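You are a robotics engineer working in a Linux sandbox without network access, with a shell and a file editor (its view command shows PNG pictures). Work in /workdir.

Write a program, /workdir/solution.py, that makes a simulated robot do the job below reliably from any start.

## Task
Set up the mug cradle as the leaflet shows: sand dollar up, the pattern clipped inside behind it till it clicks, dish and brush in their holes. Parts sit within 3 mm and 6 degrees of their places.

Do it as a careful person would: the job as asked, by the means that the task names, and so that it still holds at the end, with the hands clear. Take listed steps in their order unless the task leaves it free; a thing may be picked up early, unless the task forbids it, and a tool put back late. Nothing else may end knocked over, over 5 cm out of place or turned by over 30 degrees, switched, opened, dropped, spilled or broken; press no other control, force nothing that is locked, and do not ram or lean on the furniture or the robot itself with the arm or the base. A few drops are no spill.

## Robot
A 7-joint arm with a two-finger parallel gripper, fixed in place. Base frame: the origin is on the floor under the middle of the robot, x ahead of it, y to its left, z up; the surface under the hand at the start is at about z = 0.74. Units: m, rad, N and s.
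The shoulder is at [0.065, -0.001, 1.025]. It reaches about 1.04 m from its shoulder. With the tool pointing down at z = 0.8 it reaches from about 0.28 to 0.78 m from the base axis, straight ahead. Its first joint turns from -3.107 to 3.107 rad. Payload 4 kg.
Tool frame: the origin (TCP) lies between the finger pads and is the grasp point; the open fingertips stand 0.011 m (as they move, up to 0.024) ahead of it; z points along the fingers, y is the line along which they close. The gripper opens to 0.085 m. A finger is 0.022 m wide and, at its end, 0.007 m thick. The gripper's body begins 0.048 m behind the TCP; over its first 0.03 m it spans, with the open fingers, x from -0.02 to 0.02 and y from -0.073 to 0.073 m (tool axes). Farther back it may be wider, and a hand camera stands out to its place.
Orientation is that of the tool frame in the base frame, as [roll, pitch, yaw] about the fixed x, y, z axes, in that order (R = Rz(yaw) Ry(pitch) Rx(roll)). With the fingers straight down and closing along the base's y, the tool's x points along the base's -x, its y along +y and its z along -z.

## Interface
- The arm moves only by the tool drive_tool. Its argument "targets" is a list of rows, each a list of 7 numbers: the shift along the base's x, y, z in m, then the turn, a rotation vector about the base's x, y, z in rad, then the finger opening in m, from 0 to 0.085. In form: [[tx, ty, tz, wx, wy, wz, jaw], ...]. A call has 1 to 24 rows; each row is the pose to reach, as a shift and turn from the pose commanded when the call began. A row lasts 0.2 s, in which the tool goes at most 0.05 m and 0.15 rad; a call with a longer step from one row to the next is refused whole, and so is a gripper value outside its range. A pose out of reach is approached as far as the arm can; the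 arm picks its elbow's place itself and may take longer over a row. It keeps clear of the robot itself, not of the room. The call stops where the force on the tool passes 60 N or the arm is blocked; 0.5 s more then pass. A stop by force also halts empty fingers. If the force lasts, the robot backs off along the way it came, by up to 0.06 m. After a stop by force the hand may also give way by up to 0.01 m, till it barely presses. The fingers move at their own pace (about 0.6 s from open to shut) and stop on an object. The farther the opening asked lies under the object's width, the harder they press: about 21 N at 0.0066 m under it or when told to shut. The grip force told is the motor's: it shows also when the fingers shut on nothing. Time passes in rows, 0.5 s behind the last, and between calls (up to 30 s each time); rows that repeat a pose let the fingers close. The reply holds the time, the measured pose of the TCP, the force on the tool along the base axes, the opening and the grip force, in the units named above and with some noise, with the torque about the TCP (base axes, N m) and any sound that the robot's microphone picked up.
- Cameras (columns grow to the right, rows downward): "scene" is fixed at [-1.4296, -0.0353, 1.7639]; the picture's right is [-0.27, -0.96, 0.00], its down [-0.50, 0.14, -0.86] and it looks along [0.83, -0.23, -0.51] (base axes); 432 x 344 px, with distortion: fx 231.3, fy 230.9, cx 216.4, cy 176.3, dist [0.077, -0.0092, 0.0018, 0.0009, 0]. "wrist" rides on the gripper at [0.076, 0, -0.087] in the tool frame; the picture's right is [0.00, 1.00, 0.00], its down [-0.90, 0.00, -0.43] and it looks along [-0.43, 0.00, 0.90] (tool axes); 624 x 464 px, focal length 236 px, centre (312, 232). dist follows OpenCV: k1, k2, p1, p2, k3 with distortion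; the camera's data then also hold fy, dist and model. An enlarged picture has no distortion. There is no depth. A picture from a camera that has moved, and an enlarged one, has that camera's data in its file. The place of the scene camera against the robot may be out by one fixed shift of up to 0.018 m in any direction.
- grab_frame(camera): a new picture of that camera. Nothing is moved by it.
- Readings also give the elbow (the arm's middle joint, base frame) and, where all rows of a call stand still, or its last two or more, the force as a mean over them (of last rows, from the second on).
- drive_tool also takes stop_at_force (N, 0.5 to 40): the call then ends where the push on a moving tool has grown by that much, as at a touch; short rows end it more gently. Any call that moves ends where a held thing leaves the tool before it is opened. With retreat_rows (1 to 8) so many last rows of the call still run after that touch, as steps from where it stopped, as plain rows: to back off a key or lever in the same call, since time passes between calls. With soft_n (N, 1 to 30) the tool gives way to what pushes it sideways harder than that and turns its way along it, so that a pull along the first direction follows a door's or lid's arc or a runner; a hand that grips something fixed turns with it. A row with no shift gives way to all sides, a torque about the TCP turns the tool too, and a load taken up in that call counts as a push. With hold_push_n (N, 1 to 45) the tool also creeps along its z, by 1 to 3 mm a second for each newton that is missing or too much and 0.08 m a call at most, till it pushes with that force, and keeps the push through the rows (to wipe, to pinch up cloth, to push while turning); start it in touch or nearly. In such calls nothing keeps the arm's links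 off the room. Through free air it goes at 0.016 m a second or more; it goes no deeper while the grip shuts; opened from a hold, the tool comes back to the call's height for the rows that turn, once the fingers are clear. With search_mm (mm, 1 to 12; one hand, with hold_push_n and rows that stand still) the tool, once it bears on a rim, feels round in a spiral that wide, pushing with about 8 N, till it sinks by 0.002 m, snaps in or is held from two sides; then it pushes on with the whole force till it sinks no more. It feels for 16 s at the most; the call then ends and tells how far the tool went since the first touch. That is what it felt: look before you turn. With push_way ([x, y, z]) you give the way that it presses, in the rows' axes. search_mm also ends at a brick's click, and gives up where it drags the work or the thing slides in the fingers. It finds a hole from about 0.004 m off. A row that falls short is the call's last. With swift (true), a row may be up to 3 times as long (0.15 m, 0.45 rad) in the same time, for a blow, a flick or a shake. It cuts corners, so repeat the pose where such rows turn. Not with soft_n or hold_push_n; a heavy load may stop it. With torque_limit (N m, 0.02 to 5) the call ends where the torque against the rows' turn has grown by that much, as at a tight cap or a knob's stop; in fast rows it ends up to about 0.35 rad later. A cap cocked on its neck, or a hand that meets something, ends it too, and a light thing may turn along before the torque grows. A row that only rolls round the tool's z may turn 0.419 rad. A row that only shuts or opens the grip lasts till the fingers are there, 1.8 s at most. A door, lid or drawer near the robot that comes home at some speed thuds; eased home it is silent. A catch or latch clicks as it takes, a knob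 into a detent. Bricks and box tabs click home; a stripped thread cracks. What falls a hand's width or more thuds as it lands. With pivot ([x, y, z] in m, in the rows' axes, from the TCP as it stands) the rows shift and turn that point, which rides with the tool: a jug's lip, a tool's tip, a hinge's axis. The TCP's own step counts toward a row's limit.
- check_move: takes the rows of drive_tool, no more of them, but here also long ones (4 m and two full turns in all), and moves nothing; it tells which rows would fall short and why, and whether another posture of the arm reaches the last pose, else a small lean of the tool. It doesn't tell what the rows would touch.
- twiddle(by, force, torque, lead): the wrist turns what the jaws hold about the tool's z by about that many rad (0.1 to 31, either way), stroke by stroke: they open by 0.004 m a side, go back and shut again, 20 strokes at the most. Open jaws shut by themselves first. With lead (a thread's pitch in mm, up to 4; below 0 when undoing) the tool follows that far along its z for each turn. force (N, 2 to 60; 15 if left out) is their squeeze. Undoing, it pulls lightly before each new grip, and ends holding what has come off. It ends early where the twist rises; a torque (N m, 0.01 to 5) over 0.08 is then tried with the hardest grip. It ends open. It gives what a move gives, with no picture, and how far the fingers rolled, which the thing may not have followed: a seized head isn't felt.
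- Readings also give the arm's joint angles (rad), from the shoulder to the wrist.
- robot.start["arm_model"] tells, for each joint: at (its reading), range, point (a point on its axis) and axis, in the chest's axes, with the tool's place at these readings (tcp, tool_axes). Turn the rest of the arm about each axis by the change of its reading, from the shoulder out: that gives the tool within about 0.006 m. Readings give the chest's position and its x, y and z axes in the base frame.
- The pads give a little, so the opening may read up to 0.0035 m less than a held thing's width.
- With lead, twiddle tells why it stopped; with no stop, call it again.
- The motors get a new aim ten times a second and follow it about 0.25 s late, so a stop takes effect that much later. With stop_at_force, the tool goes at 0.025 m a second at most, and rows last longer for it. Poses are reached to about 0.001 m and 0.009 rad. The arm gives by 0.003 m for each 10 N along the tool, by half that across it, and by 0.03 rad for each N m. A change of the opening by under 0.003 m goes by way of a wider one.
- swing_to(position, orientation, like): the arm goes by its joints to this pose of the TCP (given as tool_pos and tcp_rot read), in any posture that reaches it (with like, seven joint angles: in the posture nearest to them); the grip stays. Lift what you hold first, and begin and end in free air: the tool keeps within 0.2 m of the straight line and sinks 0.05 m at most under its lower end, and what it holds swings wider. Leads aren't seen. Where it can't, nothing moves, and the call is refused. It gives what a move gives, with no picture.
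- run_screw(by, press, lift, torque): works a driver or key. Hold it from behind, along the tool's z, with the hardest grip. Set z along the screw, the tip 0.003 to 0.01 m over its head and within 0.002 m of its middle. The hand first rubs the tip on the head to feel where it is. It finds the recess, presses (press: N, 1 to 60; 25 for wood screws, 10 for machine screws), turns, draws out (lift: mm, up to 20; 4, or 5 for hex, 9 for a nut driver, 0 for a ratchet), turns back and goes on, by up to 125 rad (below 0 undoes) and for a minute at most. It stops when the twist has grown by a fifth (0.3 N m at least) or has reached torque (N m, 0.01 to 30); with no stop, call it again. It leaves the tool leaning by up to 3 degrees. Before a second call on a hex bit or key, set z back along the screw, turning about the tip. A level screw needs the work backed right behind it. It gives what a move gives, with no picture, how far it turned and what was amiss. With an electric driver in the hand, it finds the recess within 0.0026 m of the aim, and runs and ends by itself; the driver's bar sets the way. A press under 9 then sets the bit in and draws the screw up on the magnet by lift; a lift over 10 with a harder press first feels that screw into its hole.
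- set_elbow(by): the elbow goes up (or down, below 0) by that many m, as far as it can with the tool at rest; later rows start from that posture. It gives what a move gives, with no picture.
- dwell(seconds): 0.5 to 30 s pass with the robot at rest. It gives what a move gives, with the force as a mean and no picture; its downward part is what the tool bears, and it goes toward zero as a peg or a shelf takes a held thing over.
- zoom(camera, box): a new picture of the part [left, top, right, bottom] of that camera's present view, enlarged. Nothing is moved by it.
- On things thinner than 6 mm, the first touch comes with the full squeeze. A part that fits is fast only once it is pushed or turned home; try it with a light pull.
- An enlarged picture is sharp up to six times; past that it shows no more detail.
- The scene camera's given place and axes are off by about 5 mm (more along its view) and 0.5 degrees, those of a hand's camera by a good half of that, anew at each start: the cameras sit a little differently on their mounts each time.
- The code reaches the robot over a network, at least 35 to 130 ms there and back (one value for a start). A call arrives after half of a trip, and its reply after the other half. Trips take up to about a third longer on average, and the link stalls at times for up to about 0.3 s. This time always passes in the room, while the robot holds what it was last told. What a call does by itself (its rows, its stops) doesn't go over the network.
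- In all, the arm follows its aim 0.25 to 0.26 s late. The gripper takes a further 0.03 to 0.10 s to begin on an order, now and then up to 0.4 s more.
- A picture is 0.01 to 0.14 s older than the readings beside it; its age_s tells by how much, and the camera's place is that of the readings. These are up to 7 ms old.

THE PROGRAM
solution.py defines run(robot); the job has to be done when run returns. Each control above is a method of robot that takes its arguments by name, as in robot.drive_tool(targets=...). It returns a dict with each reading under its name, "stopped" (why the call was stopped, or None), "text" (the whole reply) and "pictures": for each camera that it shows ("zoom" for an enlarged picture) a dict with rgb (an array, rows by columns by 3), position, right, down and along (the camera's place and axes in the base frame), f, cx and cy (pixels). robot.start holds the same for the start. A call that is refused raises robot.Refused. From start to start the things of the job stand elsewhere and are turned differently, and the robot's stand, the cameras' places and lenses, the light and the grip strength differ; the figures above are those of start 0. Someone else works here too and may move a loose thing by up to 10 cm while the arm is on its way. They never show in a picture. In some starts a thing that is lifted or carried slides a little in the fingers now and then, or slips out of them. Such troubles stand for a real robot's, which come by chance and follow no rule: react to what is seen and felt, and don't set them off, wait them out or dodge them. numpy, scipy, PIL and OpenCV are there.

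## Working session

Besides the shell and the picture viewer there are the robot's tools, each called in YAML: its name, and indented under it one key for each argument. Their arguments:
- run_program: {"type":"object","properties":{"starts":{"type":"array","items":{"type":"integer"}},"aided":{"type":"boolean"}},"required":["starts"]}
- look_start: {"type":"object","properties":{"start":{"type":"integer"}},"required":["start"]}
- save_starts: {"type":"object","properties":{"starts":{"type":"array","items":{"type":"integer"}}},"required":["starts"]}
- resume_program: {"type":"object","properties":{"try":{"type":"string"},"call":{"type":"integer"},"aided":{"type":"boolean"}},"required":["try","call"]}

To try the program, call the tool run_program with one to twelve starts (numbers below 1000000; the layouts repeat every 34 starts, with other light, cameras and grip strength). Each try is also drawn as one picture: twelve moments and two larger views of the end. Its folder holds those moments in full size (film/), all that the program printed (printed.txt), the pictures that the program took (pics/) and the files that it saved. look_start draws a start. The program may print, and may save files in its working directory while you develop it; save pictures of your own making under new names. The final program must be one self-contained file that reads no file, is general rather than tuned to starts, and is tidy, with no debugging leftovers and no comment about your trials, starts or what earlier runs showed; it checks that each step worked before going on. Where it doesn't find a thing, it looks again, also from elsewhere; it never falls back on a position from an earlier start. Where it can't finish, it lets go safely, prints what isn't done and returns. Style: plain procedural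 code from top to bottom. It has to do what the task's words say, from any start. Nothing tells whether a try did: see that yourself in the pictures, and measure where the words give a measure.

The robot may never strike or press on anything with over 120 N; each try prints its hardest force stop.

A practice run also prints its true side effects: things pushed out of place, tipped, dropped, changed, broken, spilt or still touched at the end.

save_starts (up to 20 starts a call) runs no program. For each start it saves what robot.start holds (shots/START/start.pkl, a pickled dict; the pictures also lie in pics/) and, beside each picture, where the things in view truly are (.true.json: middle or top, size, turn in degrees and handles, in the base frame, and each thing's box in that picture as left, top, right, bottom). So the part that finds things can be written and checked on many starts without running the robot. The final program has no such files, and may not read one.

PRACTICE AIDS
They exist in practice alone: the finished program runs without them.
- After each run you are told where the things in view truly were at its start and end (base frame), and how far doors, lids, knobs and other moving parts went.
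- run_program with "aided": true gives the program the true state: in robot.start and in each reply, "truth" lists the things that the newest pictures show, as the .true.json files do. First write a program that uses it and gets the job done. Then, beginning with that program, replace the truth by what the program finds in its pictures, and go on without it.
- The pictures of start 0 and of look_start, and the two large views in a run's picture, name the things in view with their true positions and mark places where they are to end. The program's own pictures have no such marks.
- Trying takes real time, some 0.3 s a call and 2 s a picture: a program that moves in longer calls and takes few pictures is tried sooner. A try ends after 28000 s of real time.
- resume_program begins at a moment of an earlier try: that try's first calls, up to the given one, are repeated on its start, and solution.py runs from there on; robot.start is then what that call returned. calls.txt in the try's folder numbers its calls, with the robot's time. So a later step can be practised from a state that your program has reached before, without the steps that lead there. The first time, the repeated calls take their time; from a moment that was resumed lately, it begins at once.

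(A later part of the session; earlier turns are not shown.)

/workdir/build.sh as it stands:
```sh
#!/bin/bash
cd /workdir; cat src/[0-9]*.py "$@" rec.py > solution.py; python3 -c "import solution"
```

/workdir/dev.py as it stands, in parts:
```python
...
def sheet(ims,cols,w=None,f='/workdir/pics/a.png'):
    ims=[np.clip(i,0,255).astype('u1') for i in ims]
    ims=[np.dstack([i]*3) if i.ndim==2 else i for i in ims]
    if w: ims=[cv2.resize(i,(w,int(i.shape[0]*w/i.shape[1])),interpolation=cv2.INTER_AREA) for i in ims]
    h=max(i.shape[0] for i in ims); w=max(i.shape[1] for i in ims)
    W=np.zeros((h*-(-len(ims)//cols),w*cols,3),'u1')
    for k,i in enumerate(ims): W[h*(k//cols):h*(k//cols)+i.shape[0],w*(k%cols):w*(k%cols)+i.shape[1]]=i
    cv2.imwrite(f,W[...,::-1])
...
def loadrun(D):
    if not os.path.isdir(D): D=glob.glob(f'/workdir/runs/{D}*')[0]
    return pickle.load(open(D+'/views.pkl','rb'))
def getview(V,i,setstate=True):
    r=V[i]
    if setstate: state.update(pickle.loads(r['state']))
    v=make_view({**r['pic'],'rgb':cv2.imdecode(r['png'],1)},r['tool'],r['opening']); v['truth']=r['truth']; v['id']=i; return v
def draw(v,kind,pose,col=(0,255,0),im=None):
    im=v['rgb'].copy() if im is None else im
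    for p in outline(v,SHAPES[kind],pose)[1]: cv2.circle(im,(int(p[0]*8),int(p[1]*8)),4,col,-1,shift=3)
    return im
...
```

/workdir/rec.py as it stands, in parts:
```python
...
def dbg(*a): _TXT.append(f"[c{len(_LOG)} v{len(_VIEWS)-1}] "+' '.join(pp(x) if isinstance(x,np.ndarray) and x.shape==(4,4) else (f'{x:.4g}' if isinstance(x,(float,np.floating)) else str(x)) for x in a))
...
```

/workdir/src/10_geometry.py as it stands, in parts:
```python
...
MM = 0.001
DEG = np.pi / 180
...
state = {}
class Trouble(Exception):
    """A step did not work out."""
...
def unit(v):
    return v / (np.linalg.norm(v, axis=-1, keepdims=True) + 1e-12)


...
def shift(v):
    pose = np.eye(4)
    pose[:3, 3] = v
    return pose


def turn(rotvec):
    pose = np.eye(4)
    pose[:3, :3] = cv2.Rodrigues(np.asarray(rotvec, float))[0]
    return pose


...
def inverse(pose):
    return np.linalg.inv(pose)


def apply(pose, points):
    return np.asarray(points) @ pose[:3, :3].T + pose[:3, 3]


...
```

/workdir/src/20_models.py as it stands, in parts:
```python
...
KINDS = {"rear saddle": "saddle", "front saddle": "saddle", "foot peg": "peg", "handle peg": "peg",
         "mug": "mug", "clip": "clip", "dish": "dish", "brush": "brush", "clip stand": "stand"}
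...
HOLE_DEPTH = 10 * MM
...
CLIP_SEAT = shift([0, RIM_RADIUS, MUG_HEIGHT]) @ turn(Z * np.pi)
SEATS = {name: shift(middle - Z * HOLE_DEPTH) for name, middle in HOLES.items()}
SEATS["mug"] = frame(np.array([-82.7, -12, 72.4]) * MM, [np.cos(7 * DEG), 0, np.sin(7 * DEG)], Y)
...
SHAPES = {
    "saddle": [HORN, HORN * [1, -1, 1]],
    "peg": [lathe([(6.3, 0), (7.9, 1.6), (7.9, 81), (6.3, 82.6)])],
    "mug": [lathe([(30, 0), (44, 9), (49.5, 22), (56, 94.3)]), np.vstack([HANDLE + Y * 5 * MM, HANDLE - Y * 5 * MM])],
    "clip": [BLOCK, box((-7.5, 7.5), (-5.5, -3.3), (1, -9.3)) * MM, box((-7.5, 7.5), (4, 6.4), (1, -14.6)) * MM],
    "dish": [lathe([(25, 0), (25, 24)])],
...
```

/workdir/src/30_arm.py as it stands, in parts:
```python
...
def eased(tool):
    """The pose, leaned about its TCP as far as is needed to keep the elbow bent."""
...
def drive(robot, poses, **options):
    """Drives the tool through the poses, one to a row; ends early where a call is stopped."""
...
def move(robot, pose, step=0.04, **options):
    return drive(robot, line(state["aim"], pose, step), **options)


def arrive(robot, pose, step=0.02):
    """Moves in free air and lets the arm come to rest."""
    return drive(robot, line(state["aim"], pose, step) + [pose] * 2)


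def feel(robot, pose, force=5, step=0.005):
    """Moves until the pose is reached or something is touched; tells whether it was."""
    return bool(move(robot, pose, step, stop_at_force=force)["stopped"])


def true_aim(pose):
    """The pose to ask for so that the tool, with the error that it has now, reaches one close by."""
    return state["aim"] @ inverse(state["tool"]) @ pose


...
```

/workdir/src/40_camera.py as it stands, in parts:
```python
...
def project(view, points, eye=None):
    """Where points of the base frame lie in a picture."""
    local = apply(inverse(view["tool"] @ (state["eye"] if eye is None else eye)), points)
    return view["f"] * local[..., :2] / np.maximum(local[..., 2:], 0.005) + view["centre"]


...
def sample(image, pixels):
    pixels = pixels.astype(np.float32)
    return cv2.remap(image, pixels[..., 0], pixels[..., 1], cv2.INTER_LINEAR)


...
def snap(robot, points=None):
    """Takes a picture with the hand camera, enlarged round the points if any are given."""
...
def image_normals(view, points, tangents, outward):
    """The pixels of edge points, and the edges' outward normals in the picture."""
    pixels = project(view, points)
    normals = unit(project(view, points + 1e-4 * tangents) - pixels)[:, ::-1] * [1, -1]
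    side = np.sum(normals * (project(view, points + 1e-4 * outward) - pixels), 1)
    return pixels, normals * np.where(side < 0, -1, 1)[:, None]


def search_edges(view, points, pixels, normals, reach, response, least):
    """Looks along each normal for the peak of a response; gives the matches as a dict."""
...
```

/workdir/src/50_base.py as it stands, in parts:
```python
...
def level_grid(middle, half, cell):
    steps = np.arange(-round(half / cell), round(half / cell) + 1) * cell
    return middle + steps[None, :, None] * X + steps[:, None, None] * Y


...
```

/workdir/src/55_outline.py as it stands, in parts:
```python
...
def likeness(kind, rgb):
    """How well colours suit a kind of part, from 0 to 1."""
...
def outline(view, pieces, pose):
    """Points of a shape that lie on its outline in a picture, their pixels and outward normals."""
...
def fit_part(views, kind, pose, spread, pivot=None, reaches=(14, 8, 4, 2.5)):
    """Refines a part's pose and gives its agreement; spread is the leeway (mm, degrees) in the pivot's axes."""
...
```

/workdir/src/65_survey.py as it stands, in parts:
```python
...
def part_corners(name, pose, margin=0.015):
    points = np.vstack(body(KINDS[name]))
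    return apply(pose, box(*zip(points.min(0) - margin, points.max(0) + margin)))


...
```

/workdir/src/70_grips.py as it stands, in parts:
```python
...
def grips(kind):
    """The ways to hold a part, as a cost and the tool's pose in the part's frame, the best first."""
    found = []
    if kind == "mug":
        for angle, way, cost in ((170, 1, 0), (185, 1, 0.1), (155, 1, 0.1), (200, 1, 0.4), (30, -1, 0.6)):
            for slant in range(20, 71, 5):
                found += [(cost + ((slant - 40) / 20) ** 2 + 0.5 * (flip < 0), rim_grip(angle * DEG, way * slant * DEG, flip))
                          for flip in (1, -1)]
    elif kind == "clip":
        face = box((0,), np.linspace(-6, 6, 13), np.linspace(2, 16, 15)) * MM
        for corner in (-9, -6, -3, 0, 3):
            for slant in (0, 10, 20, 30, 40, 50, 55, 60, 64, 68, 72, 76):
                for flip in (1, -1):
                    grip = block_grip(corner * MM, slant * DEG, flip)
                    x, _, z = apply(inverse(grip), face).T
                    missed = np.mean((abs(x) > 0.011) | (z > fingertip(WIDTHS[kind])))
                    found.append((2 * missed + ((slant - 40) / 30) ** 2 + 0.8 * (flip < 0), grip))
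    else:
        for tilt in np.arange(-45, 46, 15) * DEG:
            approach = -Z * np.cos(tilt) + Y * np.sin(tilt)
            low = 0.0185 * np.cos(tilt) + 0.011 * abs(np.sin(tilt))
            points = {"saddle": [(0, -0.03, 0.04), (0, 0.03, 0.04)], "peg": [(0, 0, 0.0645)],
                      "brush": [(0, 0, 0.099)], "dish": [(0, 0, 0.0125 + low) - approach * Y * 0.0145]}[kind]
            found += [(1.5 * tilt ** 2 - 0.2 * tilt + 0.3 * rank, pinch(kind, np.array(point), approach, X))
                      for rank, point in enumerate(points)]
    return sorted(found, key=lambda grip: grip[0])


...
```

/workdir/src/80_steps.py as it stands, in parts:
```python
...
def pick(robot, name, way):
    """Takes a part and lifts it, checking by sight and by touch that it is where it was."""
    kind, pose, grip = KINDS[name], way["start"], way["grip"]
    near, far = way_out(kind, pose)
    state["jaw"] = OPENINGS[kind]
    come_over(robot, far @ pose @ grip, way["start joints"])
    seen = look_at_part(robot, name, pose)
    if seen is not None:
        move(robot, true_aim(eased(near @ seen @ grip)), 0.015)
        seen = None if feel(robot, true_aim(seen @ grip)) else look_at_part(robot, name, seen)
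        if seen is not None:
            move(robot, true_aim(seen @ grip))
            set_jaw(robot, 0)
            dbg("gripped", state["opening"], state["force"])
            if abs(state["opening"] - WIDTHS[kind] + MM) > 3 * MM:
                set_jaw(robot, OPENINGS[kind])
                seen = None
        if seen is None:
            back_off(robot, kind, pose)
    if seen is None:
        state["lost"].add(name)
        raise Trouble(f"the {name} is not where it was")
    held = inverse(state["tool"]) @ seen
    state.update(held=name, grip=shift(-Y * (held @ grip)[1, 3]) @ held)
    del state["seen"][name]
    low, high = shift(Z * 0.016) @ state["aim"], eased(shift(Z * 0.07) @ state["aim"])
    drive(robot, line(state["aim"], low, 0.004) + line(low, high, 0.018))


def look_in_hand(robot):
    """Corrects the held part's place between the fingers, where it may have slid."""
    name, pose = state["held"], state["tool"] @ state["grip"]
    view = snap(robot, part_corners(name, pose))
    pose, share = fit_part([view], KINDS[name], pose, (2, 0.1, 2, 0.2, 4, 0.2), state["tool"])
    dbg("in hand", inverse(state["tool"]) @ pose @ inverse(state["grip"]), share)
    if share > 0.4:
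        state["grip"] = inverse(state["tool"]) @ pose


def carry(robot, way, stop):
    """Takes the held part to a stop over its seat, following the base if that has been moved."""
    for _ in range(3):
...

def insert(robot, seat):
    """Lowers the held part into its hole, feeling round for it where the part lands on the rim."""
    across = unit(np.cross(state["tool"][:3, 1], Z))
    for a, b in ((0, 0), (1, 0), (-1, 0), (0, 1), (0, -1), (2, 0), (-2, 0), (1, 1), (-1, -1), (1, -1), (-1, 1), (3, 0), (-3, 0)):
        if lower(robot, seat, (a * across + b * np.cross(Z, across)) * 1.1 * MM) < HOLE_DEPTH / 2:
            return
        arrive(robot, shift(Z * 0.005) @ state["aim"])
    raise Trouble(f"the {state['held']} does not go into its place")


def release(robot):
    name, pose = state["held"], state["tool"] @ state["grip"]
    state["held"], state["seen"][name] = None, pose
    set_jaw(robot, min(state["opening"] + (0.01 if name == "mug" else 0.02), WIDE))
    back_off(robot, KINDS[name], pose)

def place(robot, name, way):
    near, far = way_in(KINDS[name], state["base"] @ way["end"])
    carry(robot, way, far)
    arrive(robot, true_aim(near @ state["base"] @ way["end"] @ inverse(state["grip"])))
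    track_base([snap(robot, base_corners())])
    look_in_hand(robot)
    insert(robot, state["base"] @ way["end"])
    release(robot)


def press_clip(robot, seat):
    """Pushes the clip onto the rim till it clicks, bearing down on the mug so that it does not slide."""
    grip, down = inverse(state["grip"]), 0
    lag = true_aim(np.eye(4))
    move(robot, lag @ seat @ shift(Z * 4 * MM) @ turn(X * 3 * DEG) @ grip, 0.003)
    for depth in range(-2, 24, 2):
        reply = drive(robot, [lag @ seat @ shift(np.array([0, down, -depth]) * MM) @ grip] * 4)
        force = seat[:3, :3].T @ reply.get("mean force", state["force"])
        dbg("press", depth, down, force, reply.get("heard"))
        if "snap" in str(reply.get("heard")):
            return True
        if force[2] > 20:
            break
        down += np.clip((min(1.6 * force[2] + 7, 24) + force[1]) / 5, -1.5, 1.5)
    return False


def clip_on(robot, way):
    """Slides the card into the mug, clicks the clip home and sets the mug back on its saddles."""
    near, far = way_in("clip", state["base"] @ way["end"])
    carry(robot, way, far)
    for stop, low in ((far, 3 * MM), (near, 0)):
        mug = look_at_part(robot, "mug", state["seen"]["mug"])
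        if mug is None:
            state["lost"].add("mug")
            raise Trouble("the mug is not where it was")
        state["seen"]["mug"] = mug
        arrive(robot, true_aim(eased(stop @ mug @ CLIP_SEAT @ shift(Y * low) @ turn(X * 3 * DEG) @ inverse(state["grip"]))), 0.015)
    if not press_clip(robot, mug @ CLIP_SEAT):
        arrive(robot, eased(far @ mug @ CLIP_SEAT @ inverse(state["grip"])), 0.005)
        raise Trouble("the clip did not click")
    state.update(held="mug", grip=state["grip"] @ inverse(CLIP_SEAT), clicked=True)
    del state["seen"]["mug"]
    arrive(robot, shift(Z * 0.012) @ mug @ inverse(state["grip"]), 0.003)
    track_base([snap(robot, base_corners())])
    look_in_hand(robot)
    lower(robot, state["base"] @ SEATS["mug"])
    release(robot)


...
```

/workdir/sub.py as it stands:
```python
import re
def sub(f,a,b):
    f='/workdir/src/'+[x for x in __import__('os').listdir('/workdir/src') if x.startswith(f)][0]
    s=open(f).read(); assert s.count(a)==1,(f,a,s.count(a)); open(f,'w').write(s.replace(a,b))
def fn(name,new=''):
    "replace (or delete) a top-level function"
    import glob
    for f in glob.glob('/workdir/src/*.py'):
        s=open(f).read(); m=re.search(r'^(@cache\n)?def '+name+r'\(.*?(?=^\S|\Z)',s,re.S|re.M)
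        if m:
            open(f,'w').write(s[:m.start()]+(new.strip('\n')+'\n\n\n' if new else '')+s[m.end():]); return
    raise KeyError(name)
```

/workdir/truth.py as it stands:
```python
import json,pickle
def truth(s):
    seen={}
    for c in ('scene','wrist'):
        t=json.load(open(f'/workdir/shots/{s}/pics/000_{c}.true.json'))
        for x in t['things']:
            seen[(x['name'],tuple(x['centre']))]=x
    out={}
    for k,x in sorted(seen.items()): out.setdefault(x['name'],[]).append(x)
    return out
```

```bash
cd /workdir && python3 - <<'E'
from sub import *
sub('70','0.3 * rank','0.9 * rank')
sub('80','''true_aim(eased(near @ seen @ grip))''','''eased(near @ seen @ grip)''')
sub('80','feel(robot, true_aim(seen @ grip))','feel(robot, seen @ grip)')
sub('80','arrive(robot, true_aim(near @ state["base"] @ way["end"] @ inverse(state["grip"])))','arrive(robot, near @ state["base"] @ way["end"] @ inverse(state["grip"]), 0.012)')
fn('look_in_hand','''
def look_in_hand(robot):
    """Corrects the held part's place between the fingers, where it may have slid or sagged."""
    name, pose = state["held"], state["tool"] @ state["grip"]
    view = snap(robot, part_corners(name, pose))
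    spread = (2, 1, 2, 2, 4, 2) if name == "mug" else (2, 0.1, 2, 0.2, 4, 0.2)
    fitted, share = fit_part([view], KINDS[name], pose, spread, state["tool"])
    slide = np.linalg.norm(part_corners(name, fitted, 0) - part_corners(name, pose, 0), axis=1).max()
    dbg("in hand", inverse(pose) @ fitted, share, slide * 1e3)
    if share > 0.4 and (name == "mug" or slide > 2.5 * MM):
        state["grip"] = inverse(state["tool"]) @ fitted
''')
fn('lower','''
def lower(robot, seat):
    """Lowers the held part onto its seat until it bears; gives where it stopped, from the seat."""
    tool = seat @ inverse(state["grip"])
    move(robot, true_aim(shift(Z * 0.0125) @ tool), 0.003)
    feel(robot, true_aim(shift(Z * 0.0115) @ tool), 4)
    if not feel(robot, shift(-Z * 0.005) @ state["aim"], 4, 0.0015):
        feel(robot, shift(-Z * 0.012) @ state["aim"], 4, 0.002)
    short = (state["tool"] @ state["grip"] - seat)[:3, 3]
    dbg("lower", short * 1e3, state["force"])
    return short
''')
fn('insert','''
def insert(robot, seat):
    """Lowers the held part into its hole; after a touch on the rim it tries where the hole is then likeliest."""
    across = unit(np.cross(state["tool"][:3, 1], Z))
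    offsets = level_grid(np.zeros(3), 5 * MM, 0.25 * MM)
    belief = (1 + (offsets @ across / (1.8 * MM)) ** 2 + (offsets @ np.cross(Z, across) / (1.1 * MM)) ** 2) ** -2.5
    for _ in range(12):
        offset = offsets.reshape(-1, 3)[np.argmax(cv2.GaussianBlur(belief, (0, 0), 2.5))]
        stop = offset + lower(robot, shift(offset) @ seat)
        dbg("   tap", stop @ seat[:3, :3] * 1e3)
        if stop[2] < HOLE_DEPTH / 2:
            return
        belief *= 1 - 0.9 * np.exp(-np.sum((offsets - stop)[..., :2] ** 2, 2) / (0.8 * MM) ** 2)
    raise Trouble(f"the {state['held']} does not go into its place")
''')
fn('press_clip','''
def press_clip(robot, seat):
    """Pushes the clip onto the rim till it clicks, bearing down on the mug so that it does not slide."""
    grip, down = inverse(state["grip"]), -1
    move(robot, seat @ shift(Z * 3 * MM) @ CLIP_ENTRY @ grip, 0.002)
    for depth in range(0, 24, 2):
        reply = drive(robot, [seat @ shift(np.array([0, down, -depth]) * MM) @ grip] * 4)
        force = seat[:3, :3].T @ reply.get("mean force", state["force"])
        dbg("press", depth, down, force, reply.get("heard"))
        if "snap" in str(reply.get("heard")):
            return True
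        if force[2] > 20 or (down > 6 and force[1] > -2):
            break
        down += np.clip((min(1.6 * force[2] + 7, 24) + force[1]) / 5, -2, 2)
    return False
''')
sub('80','for stop, low in ((far, 3 * MM), (near, 0)):','for stop, low in ((far, 5 * MM), (near, 0)):')
sub('80','''true_aim(eased(stop @ mug @ CLIP_SEAT @ shift(Y * low) @ turn(X * 3 * DEG) @ inverse(state["grip"]))), 0.015''','''eased(stop @ mug @ CLIP_SEAT @ shift(Y * low) @ CLIP_ENTRY @ inverse(state["grip"])), 0.01''')
sub('20','''SEATS = {name''','''# It goes on a little high and tipped, so that its card guides the rim in between its legs.
CLIP_ENTRY = shift(-Y * 2.2 * MM) @ turn(X * 3 * DEG)
SEATS = {name''')
E
cat > lg.sh <<'E'
#!/bin/bash
# lg.sh RUN [exclude-regex]
grep -Ev "${2:-travel|detect|track base|look at|lower|first sight}" /workdir/runs/$1*/dbg.txt | sed -E 's/  */ /g; s/\[ /[/g; s/ \]/]/g; s/-0\.([] ])/0\1/g; s/([0-9])\.([] ])/\1\2/g' | cut -c1-${3:-150}
E
chmod +x lg.sh; ./build.sh
```

```text
(no output)
```

run_program:
  starts: [6,2,3]
  aided: true

```text
start 6: the program ran to its end; ended at 342 s after 254 calls; force stops 0; side effects: none; picture: runs/020_start6/film.png
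truly, at the start (base frame, m): cradle base middle [0.387, 0.416, 0.75], turned -45.0 degrees; notched saddle middle [0.111, 0.666, 0.779], turned -52.0 degrees; red peg middle [0.147, 0.522, 0.787], turned -52.0 degrees; notched saddle middle [0.148, 0.619, 0.779], turned -52.0 degrees; red peg middle [0.242, 0.596, 0.787], turned -52.0 degrees; frosted glass mug middle [0.549, 0.231, 0.805], turned -25.0 degrees; paint dish middle [0.51, 0.124, 0.77], turned -45.0 degrees; chubby blue brush middle [0.577, 0.063, 0.821], turned -45.0 degrees; pattern clip middle [0.703, 0.209, 0.816], turned -45.0 degrees; mug board middle [0.574, 0.187, 0.789], turned -45.0 degrees; cradle parts board middle [0.154, 0.611, 0.749], turned -52.0 degrees
truly, at the end (base frame, m): cradle base middle [0.387, 0.416, 0.75], turned -45.0 degrees; notched saddle middle [0.379, 0.407, 0.783], turned -45.0 degrees; red peg middle [0.314, 0.472, 0.791], turned -78.0 degrees; notched saddle middle [0.342, 0.444, 0.783], turned -45.0 degrees; red peg middle [0.43, 0.483, 0.791], turned -77.0 degrees; frosted glass mug middle [0.369, 0.446, 0.837], turned -135.0 degrees; paint dish middle [0.414, 0.318, 0.762], turned -71.0 degrees; chubby blue brush middle [0.5, 0.389, 0.825], turned -30.0 degrees; pattern clip middle [0.368, 0.419, 0.889], turned -135.0 degrees; cradle parts board middle [0.154, 0.611, 0.749], turned -52.0 degrees

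start 2: the program ran to its end; ended at 363 s after 261 calls; force stops 0; side effects: none; picture: runs/020_start2/film.png
truly, at the start (base frame, m): cradle base middle [0.443, 0.082, 0.75], turned -93.0 degrees; notched saddle middle [0.478, 0.469, 0.779], turned -89.0 degrees; red peg middle [0.421, 0.332, 0.787], turned -89.0 degrees; notched saddle middle [0.479, 0.409, 0.779], turned -89.0 degrees; red peg middle [0.541, 0.335, 0.787], turned -89.0 degrees; frosted glass mug middle [0.504, -0.169, 0.805], turned -64.0 degrees; paint dish middle [0.407, -0.229, 0.77], turned -84.0 degrees; chubby blue brush middle [0.422, -0.318, 0.821], turned -84.0 degrees; pattern clip middle [0.612, -0.282, 0.816], turned -84.0 degrees; cradle parts board middle [0.48, 0.399, 0.749], turned -89.0 degrees
truly, at the end (base frame, m): cradle base middle [0.443, 0.082, 0.75], turned -93.0 degrees; notched saddle middle [0.431, 0.083, 0.783], turned -93.0 degrees; red peg middle [0.435, 0.177, 0.792], turned -122.0 degrees; notched saddle middle [0.433, 0.135, 0.783], turned -93.0 degrees; red peg middle [0.522, 0.096, 0.791], turned -101.0 degrees; frosted glass mug middle [0.453, 0.125, 0.837], turned 177.0 degrees; paint dish middle [0.389, -0.004, 0.762], turned -157.0 degrees; chubby blue brush middle [0.498, -0.019, 0.825], turned -77.0 degrees; pattern clip middle [0.432, 0.107, 0.889], turned 177.0 degrees; cradle parts board middle [0.48, 0.399, 0.749], turned -88.0 degrees
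truly, parts that move: brown carton back bottom flap turns from 90 (shut) to 0 (open) degrees: 0 at the start, 0 to 0 on the way, 0 at the end

start 3: the program ran to its end; ended at 247 s after 171 calls; force stops 0; side effects: cradle pattern is still touched; picture: runs/020_start3/film.png
truly, at the start (base frame, m): cradle base middle [0.347, 0.404, 0.75], turned -51.0 degrees; notched saddle middle [0.123, 0.707, 0.779], turned -44.0 degrees; red peg middle [0.178, 0.569, 0.787], turned -44.0 degrees; notched saddle middle [0.166, 0.665, 0.779], turned -44.0 degrees; red peg middle [0.262, 0.655, 0.787], turned -44.0 degrees; frosted glass mug middle [0.602, 0.282, 0.805], turned -31.0 degrees; paint dish middle [0.552, 0.18, 0.77], turned -51.0 degrees; chubby blue brush middle [0.612, 0.113, 0.821], turned -51.0 degrees; pattern clip middle [0.753, 0.244, 0.816], turned -51.0 degrees; cradle parts board middle [0.173, 0.658, 0.749], turned -44.0 degrees
truly, at the end (base frame, m): cradle base middle [0.347, 0.404, 0.75], turned -51.0 degrees; notched saddle middle [0.338, 0.396, 0.783], turned 129.0 degrees; red peg middle [0.396, 0.467, 0.791], turned -55.0 degrees; notched saddle middle [0.305, 0.436, 0.783], turned -50.0 degrees; red peg middle [0.275, 0.472, 0.792], turned -83.0 degrees; frosted glass mug middle [0.321, 0.45, 0.839], turned -139.0 degrees; paint dish middle [0.552, 0.18, 0.77], turned -51.0 degrees; chubby blue brush middle [0.612, 0.112, 0.821], turned -51.0 degrees; pattern clip middle [0.377, 0.35, 0.904], turned -141.0 degrees; mug board middle [0.622, 0.236, 0.789], turned -51.0 degrees; leaflet middle [0.629, 0.633, 0.873], turned -51.0 degrees
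truly, parts that move: brown carton back bottom flap turns from 90 (shut) to 0 (open) degrees: 0 at the start, 0 to 0 on the way, 0 at the end
```

```bash
cd /workdir; ls runs | tail -3; ./lg.sh 020_start6
```

```text
020_start2
020_start3
020_start6
[c18 v10] base [387.7 415.6 759.9] [0 0 -45] 0.9476 [76.2 2.8 -80.6] [-25.2 -0.1 90.1]
[c18 v10] PLAN rear saddle 1.22 [0 -28.6 45.3] [180 15 90] [1.37 1.03 0 0.81 -0.17 1.51 -0.68] [0.98 0.8 0 1.28 -0.05 1.32 -0.18]
[c25 v12] gripped 0.0121 [1 0 0.2]
[c29 v14] in hand [-0.2 0.5 0.4] [0.9 0 0.2] 0.9398 1.419
[c32 v16] in hand [-0.2 0.4 0.5] [0.8 0 0.2] 0.8072 1.506
[c36 v16] tap [0.39 -0.58 -1.25]
[c39 v17] PLAN front saddle 1.692 [0 -28.6 45.3] [180 15 90] [1.44 1.19 0 0.45 -0.18 1.69 -0.78] [0.89 0.78 0 1.32 -0.03 1.3 -0.1]
[c46 v19] gripped 0.0119 [0.5 0.5 -0.1]
[c50 v21] in hand [0 0.9 0.7] [0.8 -0.1 0.1] 0.9515 1.729
[c53 v23] in hand [0 0.8 0.9] [0.6 0 0.1] 0.8434 1.695
[c57 v23] tap [-0.31 1.54 6.4]
[c61 v23] tap [-0.56 -0.59 -1.69]
[c64 v24] PLAN foot peg 0.4297 [0 0 70] [180 0 90] [1.4 0.67 0 1.44 -0.01 1.03 -0.18] [1.07 0.67 0 1.41 0 1.06 -0.29]
[c71 v26] gripped 0.0154 [0.6 -0.6 0]
[c75 v28] in hand [-0.3 0.8 -0.3] [0.9 0.2 0] 0.8475 0.9727
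[c78 v30] in hand [-0.3 1.1 -0.1] [0.9 0.2 0] 0.9167 1.143
[c82 v30] tap [0.44 -0.76 8.03]
[c86 v30] tap [0.32 1.57 9.22]
[c89 v30] tap [-0.26 -0.4 8.02]
[c92 v30] tap [-0.67 0.44 9.02]
[c95 v30] tap [1.08 0.02 8.43]
[c98 v30] tap [1.08 -0.12 8.23]
[c102 v30] tap [-0.69 -0.62 -0.77]
[c105 v31] PLAN handle peg 0.5116 [0 0 70] [180 0 90] [1.27 0.88 0 1.01 -0.01 1.25 -0.05] [0.92 0.84 0 1.08 0 1.22 -0.13]
[c112 v33] gripped 0.0157 [-0.1 0.5 0]
[c117 v35] in hand [0.2 1.3 1.1] [-0.3 -0.2 0] 0.9194 2.083
[c120 v37] in hand [0.2 0.8 -0.6] [0.9 -0.1 0] 0.8889 1.124
[c124 v37] tap [0.33 -0.75 0.02]
[c133 v41] PLAN mug 1.141 [-52.7 13.1 91.6] [-173.9 -34.8 -103.5] [0.08 0.57 0.03 1.72 -0.89 0.71 1.52] [0.43 0.7 0 1.62 -0.78 1.32 -0.99]
[c140 v43] gripped 0.0061 [-0.3 0.8 0]
[c145 v45] in hand [-0.6 -0.9 -0.2] [0.3 -0.9 -1.1] 1 4.569
[c148 v47] in hand [0.5 0.4 -0.2] [0.2 -0.4 0] 0.9538 0.9784
[c152 v47] tap [0.75 -1.01 -0.6]
[c160 v50] inspect rear saddle [0.1 -0.2 -1.1] [-0.1 0.1 -0.4] 1
[c160 v50] inspect front saddle [-0.3 0.2 -1.5] [0.1 -0.2 0.2] 0.9403
[c160 v50] inspect foot peg [0.1 1.5 -2] [0.1 0 -1.5] 0.9155
[c160 v50] inspect handle peg [-0.1 0.9 1.7] [0 0.2 0.6] 0.9024
[c160 v50] inspect mug [0.8 -0.7 -0.4] [0.5 0 0.7] 0.9886
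[c166 v53] PLAN clip 2.172 [0 -8.5 28.8] [-180 -30 90] [0.2 0.71 0.01 1.27 -0.36 0.84 0.79] [0.26 0.92 0.01 1.26 -0.78 1.56 -0.77]
[c173 v55] gripped 0.0159 [-0.4 -0.4 -0.7]
[c178 v57] in hand [0 2.5 0] [1.5 0 0] 0.3372 4.183
[c184 v59] press 0 -1 [-1.51 0.19 0.5] None
[c185 v59] press 2 0.5984 [-0.41 -3.01 1.64] None
[c186 v59] press 4 1.922 [-1.05 -5.17 3.14] None
[c187 v59] press 6 3.294 [-0.75 -8.53 4.65] None
[c188 v59] press 8 4.476 [-0.77 -10.42 5.01] None
[c189 v59] press 10 5.395 [-0.74 -12.12 6.36] None
[c190 v59] press 12 6.404 [-0.1 -13.4 7.57] None
[c190 v59] ! ['heard: snap']
[c191 v59] press 14 7.546 [0.04 -15.76 9.44] snap
[c194 v61] in hand [-2.7 -1.3 1] [-0.3 0.8 -0.7] 0.9159 4.217
[c206 v64] inspect rear saddle [-0.1 0.7 -0.4] [0.6 0.3 0.2] 1
[c206 v64] inspect front saddle [-0.4 0.5 -0.7] [0.3 0.3 0.3] 1
[c206 v64] inspect foot peg [2.6 2.9 -3.1] [1.1 -1 -1.5] 0.9844
[c206 v64] inspect handle peg [-2.7 3 2.6] [2.1 2.6 -0.9] 0.9082
[c206 v64] inspect mug [1.2 -0.5 -1] [0.9 -0.4 0.4] 0.9253
[c206 v64] inspect clip [-0.2 -0.5 1.4] [3.9 -0.6 -0.1] 0.6787
[c206 v64] PLAN dish 0.9549 [0 0 33.2] [180 0 90] [0.27 0.58 0 1.71 0 0.85 -0.09] [0.73 0.61 0 1.68 0 0.85 -0.99]
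[c213 v66] gripped 0.0495 [0.9 0.1 0.5]
[c218 v68] in hand [-0.1 -0.9 -0.5] [-1 0.1 0] 0.6889 1.423
[c221 v70] in hand [-0.1 -1.2 -0.6] [-0.8 0 0] 0.8556 1.509
[c225 v70] tap [0.32 0.1 0.27]
[c228 v71] PLAN brush 0.3658 [0 0 104.5] [180 0 90] [0.13 0.57 0 1.39 0.02 1.18 -0.66] [0.72 0.75 0 1.13 0 1.25 -0.98]
[c235 v73] gripped 0.0114 [0.9 -0.7 0.1]
[c239 v75] in hand [-0.1 -2.3 -0.2] [-0.9 0 0] 0.9024 2.372
[c242 v77] in hand [0 -0.7 -0.6] [0 -0.1 0] 0.9167 0.9204
[c246 v77] tap [-0.53 0.52 -0.89]
[c254 v80] inspect rear saddle [-0.3 0.4 0] [0.1 0.3 0.2] 0.9844
[c254 v80] inspect front saddle [-0.2 0.3 -0.3] [0 -0.1 0.3] 1
[c254 v80] inspect foot peg [3.9 3.7 -3.7] [1.5 -1.5 -1.4] 1
[c254 v80] inspect handle peg [-5 4.7 3.5] [3.6 4.6 -0.8] 0.954
[c254 v80] inspect mug [1.2 -0.1 -1] [0.8 -0.4 0.5] 0.936
[c254 v80] inspect clip [-0.5 0.1 0.8] [2.1 -0.4 1.5] 0.7257
[c254 v80] inspect dish [0 -0.6 -0.5] [-0.4 -0.1 -60] 0.9967
[c254 v80] inspect brush [1.7 0.4 0.2] [0.5 -0.1 -74.3] 0.7824
[c254 v80] [np.float64(0.17), np.float64(0.15), np.float64(2.19), np.float64(2.56), np.float64(0.52), np.float64(0.44), np.float64(0.25), np.float64(0
```

```bash
cd /workdir && ./lg.sh 020_start3 'travel|detect|lower|first sight' | sed -n '/PLAN mug/,$p'; for s in 2 3; do grep -E "tap|PLAN" runs/020_start$s/dbg.txt | sed -E 's/.*(PLAN [a-z ]*).*/\1/; s/.*tap//; s/  */ /g' | tr '\n' ' '; echo; done;  ./lg.sh 020_start2 | sed -n '/press/,$p' | grep -v -E "PLAN|gripped|saddle"
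```

```text
[c114 v41] PLAN mug 1.02 [-52.7 13.1 91.6] [-173.9 -34.8 -103.5] [0.19 0.65 0.04 1.57 -0.83 0.64 1.27] [0.45 0.59 0.01 1.86 -0.88 1.18 -0.95]
[c116 v42] look at mug [0.2 0.1 0] [0 0 0] 1
[c119 v43] look at mug [-0.2 -0.2 0] [0 0 0] 1
[c121 v43] gripped 0.006 [-1.1 1.3 -0.2]
[c125 v44] track base [1.4 -0.3 0] [0 0 -0.1] 1
[c126 v45] in hand [-1.2 -4.4 -0.4] [-1.5 -0.6 -1.4] 0.9394 7.336
[c128 v46] track base [0.1 -0.1 0] [0 0 0] 0.9714
[c129 v47] in hand [0.5 0 -0.2] [-0.1 -0.5 0] 0.8788 0.869
[c133 v47] tap [0.25 -0.98 -0.3]
[c141 v50] track base [-0.7 0.2 0] [0 0 0.1] 0.9851
[c141 v50] inspect rear saddle [0.4 -0.6 -0.2] [-0.3 -0.1 -0.2] 0.9767
[c141 v50] inspect front saddle [0.6 -0.1 -0.7] [-0.3 -0.6 -0.1] 1
[c141 v50] inspect foot peg [0.2 -0.1 -0.8] [0.9 -0.3 -19.7] 0.9737
[c141 v50] inspect handle peg [-2 1.8 1.2] [0.7 0.8 0.3] 0.9
[c141 v50] inspect mug [0.3 -0.2 -0.1] [0.4 0.1 0.4] 1
[c147 v53] PLAN clip 1.958 [0 -5.5 28.8] [-180 -30 90] [0.27 0.84 0.01 1.01 -0.21 0.92 0.5] [0.23 0.79 0.01 1.57 -0.82 1.4 -0.69]
[c149 v54] look at clip [-0.2 0 0] [0 -0.1 0.5] 0.9733
[c152 v55] look at clip [0.1 -1.5 -0.2] [0 0 -0.3] 0.6912
[c154 v55] gripped 0.0164 [0 -0.1 0.2]
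[c158 v56] track base [0.6 -0.2 0] [0 0 -0.1] 0.94
[c159 v57] in hand [0 4.6 -2.3] [5.5 0 0] 0.8125 10.99
[c160 v58] look at mug [-0.5 0 0.2] [0 0 0] 0.9744
[c162 v59] look at mug [0.2 0 0] [0 0 0] 0.9756
[c165 v59] press 0 -1 [0.17 3.18 -0.2] None
[c166 v59] press 2 0.9704 [0.02 2.31 -0.28] None
[c167 v59] press 4 2.743 [0.4 0.14 0.06] None
[c168 v59] press 6 4.189 [-0.02 0.22 -0.26] None
[c169 v59] press 8 5.551 [0.15 0.01 0.07] None
[c170 v59] press 10 6.975 [-0.17 -0.15 -0.02] None
[c171 v59] TROUBLE the clip did not click
PLAN rear saddle   [ 0.08 -0.05 -0.25] PLAN front saddle  PLAN front saddle   [-0.29 -0.38 7.11]  [0.81 0.48 8.91]  [-0.45 -0.14 -0.87] PLAN foot peg   [-0.91 0.9 9.03]  [-0.7 0.71 0.83] PLAN handle peg   [ 0.59 -0.26 8.24]  [ 0.06 -0.16 -0.05] PLAN mug   [ 0.61 -1.35 -0.02] PLAN clip  PLAN dish   [ 0.21 -0.93 5.3 ]  [-0.67 -0.35 -0.45] PLAN brush   [ 0.51 -0.57 0.4 ] 
PLAN rear saddle   [-0.11 0.2 8.36]  [ 0.28 -0.49 0.45] PLAN front saddle   [-0.28 -0.02 1.15] PLAN foot peg   [0.59 0.22 0.81] PLAN handle peg   [0.67 1.07 0.85] PLAN mug   [ 0.25 -0.98 -0.3 ] PLAN clip  
[c189 v64] press 0 -1 [-0.13 -2.01 1.29] None
[c190 v64] press 2 0.4115 [-0.16 -4.34 3.5] None
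[c191 v64] press 4 2.063 [-0.17 -6.81 3.7] None
[c192 v64] press 6 3.286 [-0.34 -9.22 4.98] None
[c193 v64] press 8 4.437 [0.61 -11.58 6.72] None
[c194 v64] press 10 5.672 [0.55 -15.92 8.76] None
[c194 v64] ! ['heard: snap']
[c195 v64] press 12 6.691 [1.61 -19.41 10.94] snap
[c198 v66] in hand [-1.9 -1.2 -1.4] [0.4 0.4 -0.8] 0.934 4.394
[c210 v69] inspect foot peg [-0.6 -0.1 0.1] [0 -4.1 -0.4] 0.771
[c210 v69] inspect handle peg [-4.1 2.2 1.7] [1.5 2.9 -0.4] 0.9583
[c210 v69] inspect mug [-0.1 0.3 -8.3] [0.2 -0.3 -0.3] 0.9676
[c210 v69] inspect clip [-0.1 0.5 0.5] [1.7 0.5 0.6] 0.7091
[c221 v73] in hand [0.3 0.9 0.7] [-0.2 -0.2 0.1] 0.8696 1.312
[c224 v75] in hand [0.3 0.4 0.4] [-0.3 -0.1 0.1] 0.8913 0.8091
[c228 v75] tap [0.21 -0.93 5.3]
[c232 v75] tap [-0.67 -0.35 -0.45]
[c246 v80] in hand [0.5 -0.9 -1.1] [-0.2 -0.2 0] 0.9104 1.477
[c249 v82] in hand [0.6 -0.6 -1.1] [0 -0.3 0] 0.8955 1.432
[c253 v82] tap [0.51 -0.57 0.4]
[c261 v85] inspect foot peg [-0.9 -1.1 -0.7] [0.2 -4.2 -0.8] 0.8696
[c261 v85] inspect handle peg [-6.2 3.5 3] [2.6 4.7 0.3] 0.9084
[c261 v85] inspect mug [0.3 0.6 -8.5] [0.4 -0.4 -0.1] 0.9553
[c261 v85] inspect clip [-0.2 0.7 0.5] [1.2 0.4 0] 0.6921
[c261 v85] inspect dish [0.3 0.4 -0.7] [0.2 0.2 -40.2] 1
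[c261 v85] inspect brush [2.3 0.6 -0.7] [0.9 -0.1 -57.5] 0.7093
[c261 v85] [np.float64(0.34), np.float64(0.35), np.float64(1.39), np.float64(2.56), np.float64(2.84), np.float64(0.29), np.float64(0.28), np.float64(0
```

View /workdir/runs/020_start6/film.png

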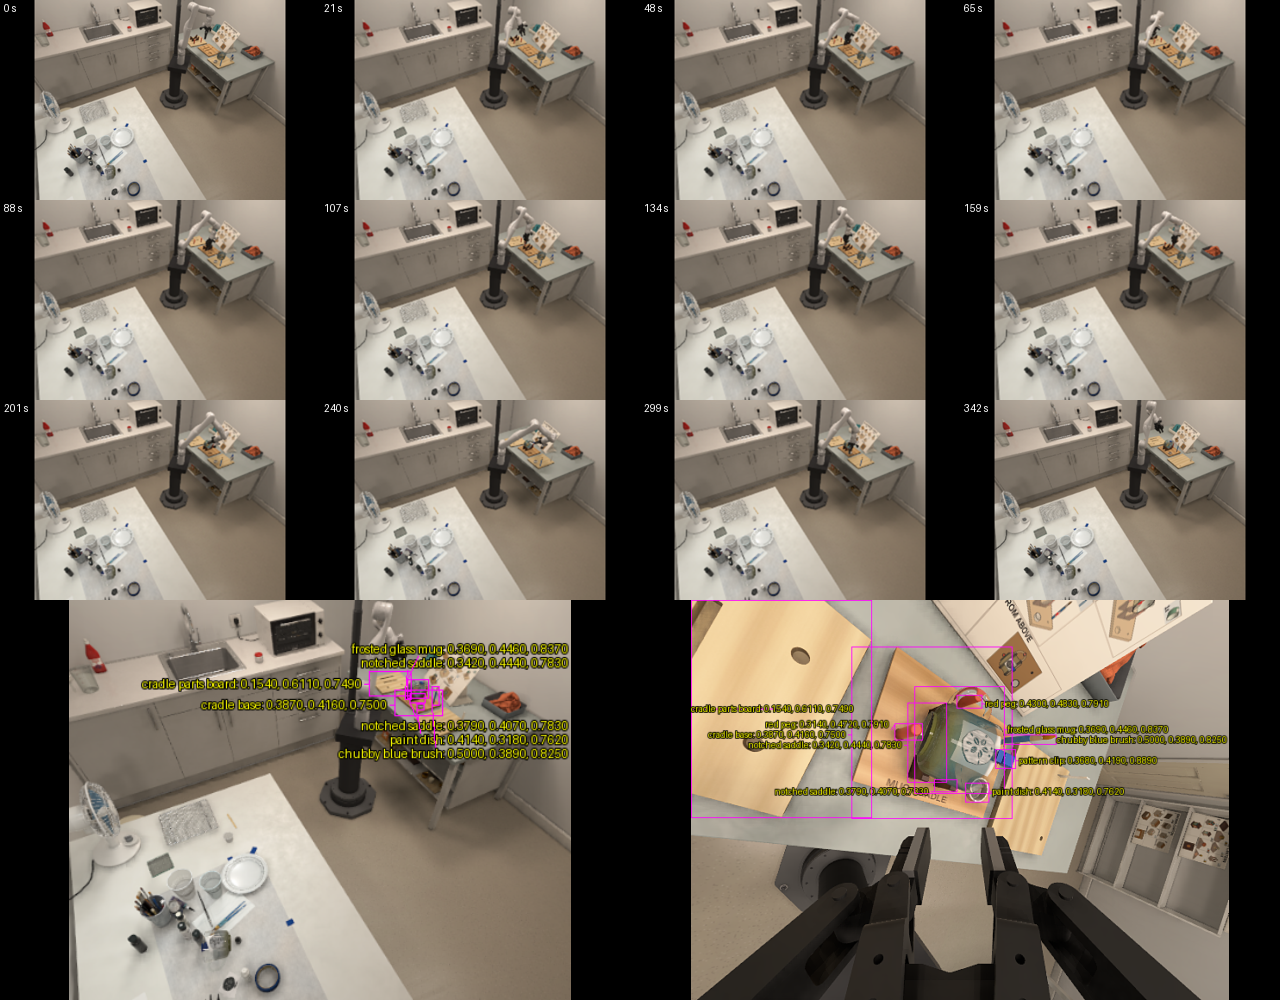

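```bash
cd /workdir && ./lg.sh 020_start2 'travel|detect' | sed -n '/PLAN front/,/PLAN front/p;/PLAN mug/,/press/p;/snap/,/inspect/p' | grep -v -E "saddle .*[01]$|peg|press"; sed -n '195,203p' runs/020_start2/log.txt | sed 's/  */ /g' | cut -c1-130; cat > t2.py <<'E'
from dev import *
ims=[]
for s,i in ((3,55),(3,57),(6,57),(2,62)):
    V=loadrun(f'020_start{s}'); v=getview(V,i); P=v['tool']@state['grip'] if state['held'] else state['seen']['clip']; im=draw(v,'clip',P)
    c=project(v,apply(P,Z*0.005)).astype(int); im=im[c[1]-130:c[1]+130,c[0]-140:c[0]+140]; l=likeness('clip',v['rgb'])[c[1]-130:c[1]+130,c[0]-140:c[0]+140]*200+55*v['free'][c[1]-130:c[1]+130,c[0]-140:c[0]+140]
    ims.append(np.vstack([im,np.dstack([l]*3)]))
sheet(ims,4,400)
E
python3 t2.py
```

```text
[c39 v17] PLAN front saddle 1.421 [0 -28.6 45.3] [180 15 90] [0.78 1.04 0 0.79 -0.19 1.52 -0.72] [0.18 0.52 0 1.84 -0.07 1.03 -0.19]
[c41 v18] look at front saddle [0 0.8 0] [0 0 -0.4] 0.6597
[c44 v19] look at front saddle [0.1 -1 0] [0 0 0] 0.8772
[c46 v19] gripped 0.012 [0 0.8 0.3]
[c47 v19] ! ['heard: thud', 'stopped in row 13: the held thing left the tool; the commanded pose is now the measured one']
[c48 v19] TROUBLE the front saddle slipped out of the fingers
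[c55 v22] PLAN front saddle 1.138 [0 -28.6 45.3] [180 15 90] [0.64 0.86 0 1.13 -0.15 1.37 -0.56] [0.18 0.52 0 1.84 -0.07 1.03 -0.19]
[c137 v46] PLAN mug 1.252 [-52.7 13.1 91.6] [-173.9 -34.8 -103.5] [-0.79 0.52 0.02 1.83 -0.9 0.78 1.73] [-0.44 0.46 0.01 2.13 -0.83 1.15 -0.76]
[c139 v47] look at mug [0.1 -0.6 0] [0 0 0] 1
[c142 v48] look at mug [-0.2 0 0] [0 0 0] 0.8025
[c144 v48] gripped 0.0058 [-0.6 2.2 -0.6]
[c148 v49] track base [0.1 -0.9 0] [0 0 -0.1] 0.9773
[c149 v50] in hand [-1 0.3 -0.2] [1 -1 -1.2] 0.9701 4.972
[c151 v51] track base [1.1 -0.1 0] [0 0 -0.1] 0.9024
[c152 v52] in hand [0.3 -0.2 0.1] [-0.4 -0.5 0.1] 0.8657 1.362
[c156 v52] lower [0.6 -0.18 -1.34] [1 -0.1 -2]
[c156 v52] tap [0.61 -1.35 -0.02]
[c165 v55] track base [-1.1 0.6 0] [0 0 0.2] 0.9373
[c165 v55] inspect rear saddle [-0.4 0 -0.4] [0.1 -0.2 0.4] 0.9459
[c165 v55] inspect mug [0.1 -0.3 1.1] [0.5 0.2 0.1] 1
[c171 v58] PLAN clip 2.031 [0 -5.5 28.8] [-180 -30 90] [-0.61 0.62 0.02 1.45 -0.42 0.81 0.96] [-0.66 0.68 0.02 1.83 -0.73 1.38 -0.5]
[c173 v59] look at clip [0.1 -0.3 0] [0 -0.1 1.1] 0.9317
[c176 v60] look at clip [0.2 -1 -0.1] [0 0 -0.1] 0.6089
[c178 v60] gripped 0.0161 [-0.3 -0.1 -0.6]
[c182 v61] track base [0.4 -0.3 0] [0 0 -0.2] 0.9505
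[c183 v62] in hand [0 3.8 -0.1] [2.6 0 0] 0.3176 6.544
[c184 v63] look at mug [-0.6 0 0.2] [0 0 0] 0.9773
[c186 v64] look at mug [-0.2 -0.1 0.6] [0 0 0] 1
[c194 v64] ! ['heard: snap']
[c197 v65] track base [-6.9 0 0] [0 0 0.1] 0.9189
[c198 v66] in hand [-1.9 -1.2 -1.4] [0.4 0.4 -0.8] 0.934 4.394
[c202 v66] lower [-0.22 1.2 -0.85] [-1 0.6 -2.6]
[c210 v69] track base [6.7 0.2 0] [0 0 0] 0.9127
[c210 v69] inspect rear saddle [-0.3 0.6 -0.8] [0.1 -0.3 0.2] 0.9655
195 drive 4 t273.0 p[0.4296, 0.0539, 0.9055] F[-2.0, -8.7, 20.4] M[0.37, 0.01, 0.08] o0.0161 g27.5 q[-0.4 0.7 0.2 2. -1. 1.3 -0.4]
196 drive 10 t275.5 p[0.4287, 0.0466, 0.9168] F[0.2, 0.4, -2.9] M[-0.25, 0.0, 0.01] o0.0161 g27.7 q[-0.4 0.6 0.2 2. -0.9 1.3 -0.4]
197 zoom 0 {'camera': 'wrist', 'box': [0, 0, 624, 464]} run/install/clip_on/snap
198 zoom 0 {'camera': 'wrist', 'box': [107, 65, 458, 327]} install/clip_on/look_in_hand/snap
199 drive 4 t277.1 p[0.43, 0.0544, 0.9211] F[0.7, 0.8, -3.5] M[-0.23, 0.02, 0.02] o0.0161 g27.8 q[-0.4 0.6 0.2 2. -0.9 1.3 -0.4] c
200 drive 1 {'stop_at_force': 4} t277.8 p[0.4292, 0.056, 0.9202] F[0.5, 0.6, -3.3] M[-0.27, 0.03, 0.01] o0.0161 g27.5 q[-0.4 0.6 0
201 drive 4 {'stop_at_force': 4} t279.2 p[0.428, 0.0566, 0.9148] F[-0.6, 0.1, -2.7] M[-0.28, 0.05, 0.01] o0.0161 g27.7 q[-0.4 0.6 
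202 drive 7 {'stop_at_force': 4} t281.2 p[0.4286, 0.0566, 0.9074] F[-1.0, 0.6, -2.6] M[-0.15, 0.06, -0.02] o0.0161 g28.4 q[-0.4 0.
203 drive 2 t282.4 p[0.4286, 0.0566, 0.9075] F[0.4, -0.4, 0.1] M[0.03, 0.01, 0.0] o0.0262 g0.2 q[-0.4 0.6 0.2 2. -1. 1.3 -0.4] ['m
```

View /workdir/pics/a.png

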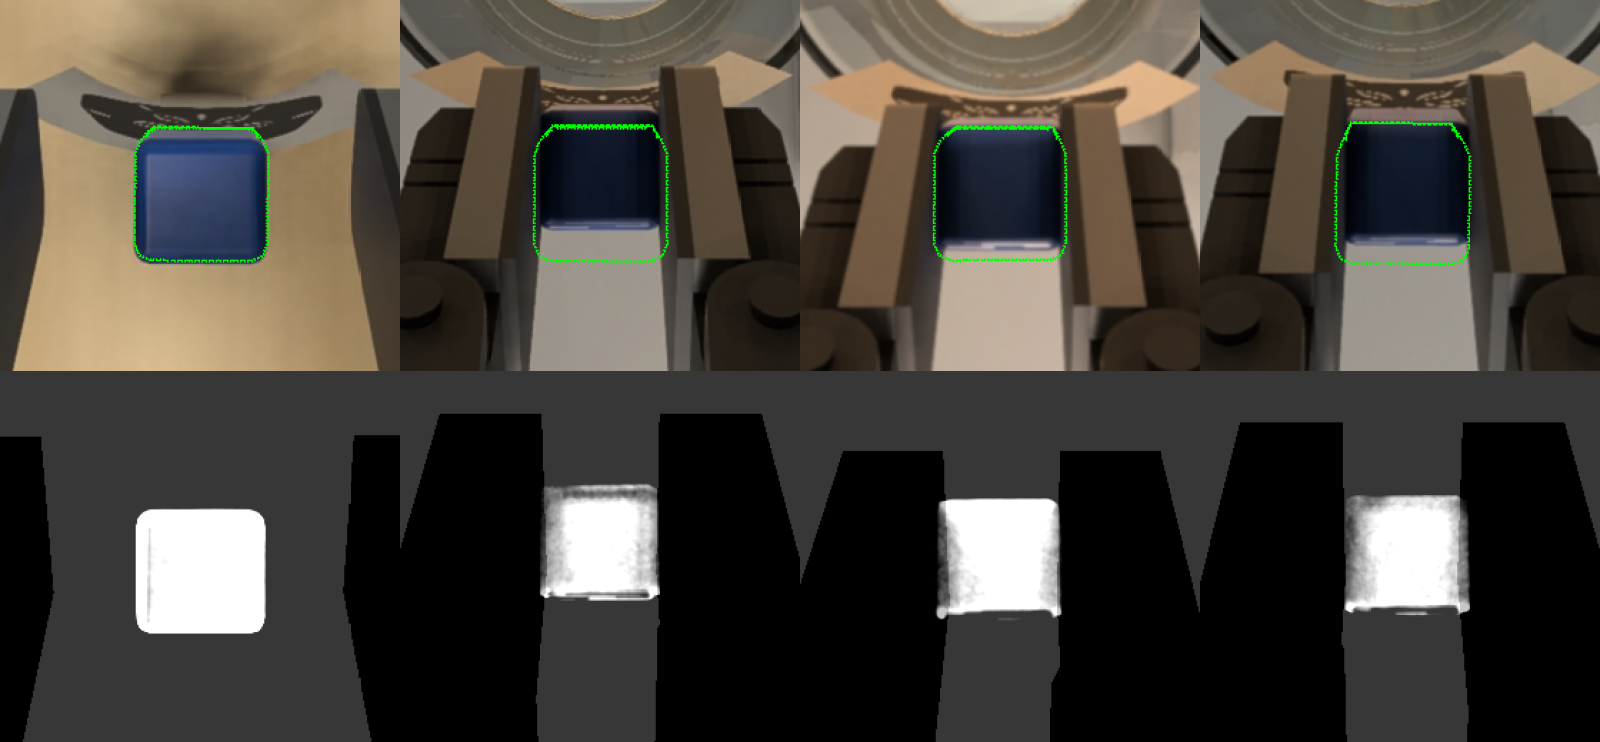

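```bash
cd /workdir && cat > t2.py <<'E'
from dev import *
def card_pts(p):
    top,bot,w0,w1,r0,r1,yc=p
    u=np.linspace(-1,1,41)[1:-1]; o=np.ones_like(u); h=u[::2]; g=o[::2]
    a=np.r_[u,g,-u,-g]; d=(np.r_[-o,h,o,-h]+1)/2
    def P(a,d):
        r=r0+(r1-r0)*d; an=a*(w0+(w1-w0)*d)/r
        return np.column_stack([r*np.sin(an),yc-r*np.cos(an),-(top+(bot-top)*d)])*MM
    pts=P(a,d); tan=unit(P(a+1e-3*np.r_[o,0*g,-o,0*g],d+1e-3*np.r_[0*o,g,0*o,-g])-pts); return pts,tan
def match_card(v,pose,reach,p):
    pts,tan=card_pts(p); t=tan@pose[:3,:3].T
    px,n=image_normals(v,apply(pose,pts),t,Z)
    return search_edges(v,pts,px,n,reach,lambda tr:4*np.linalg.norm(gaussian_filter1d(sample(v['rgb'],tr),1.6,axis=1,order=1),axis=2),4)
if __name__=='__main__':
    ims=[]; p=[4,62,29.5,29.5,51,46,54.4]
    V=loadrun('020_start3')
    getview(V,54); P=state['seen']['clip']
    for i in (51,53,54,55):
        v=getview(V,i); px=np.vstack([outline(v,SHAPES['clip'],P)[1][::3],project(v,apply(P,card_pts(p)[0]))]); lo=px.min(0)-15; s=800/np.ptp(px,axis=0).max()*0.9
        im=cv2.warpAffine(v['rgb'],np.array([[s,0,-s*lo[0]],[0,s,-s*lo[1]]]),(800,800))
        for q in (px-lo)*s: cv2.circle(im,(int(q[0]*8),int(q[1]*8)),12,(0,255,0),-1,shift=3)
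        ims.append(im)
    sheet(ims,4,480)
E
python3 t2.py
```

```text
(no output)
```

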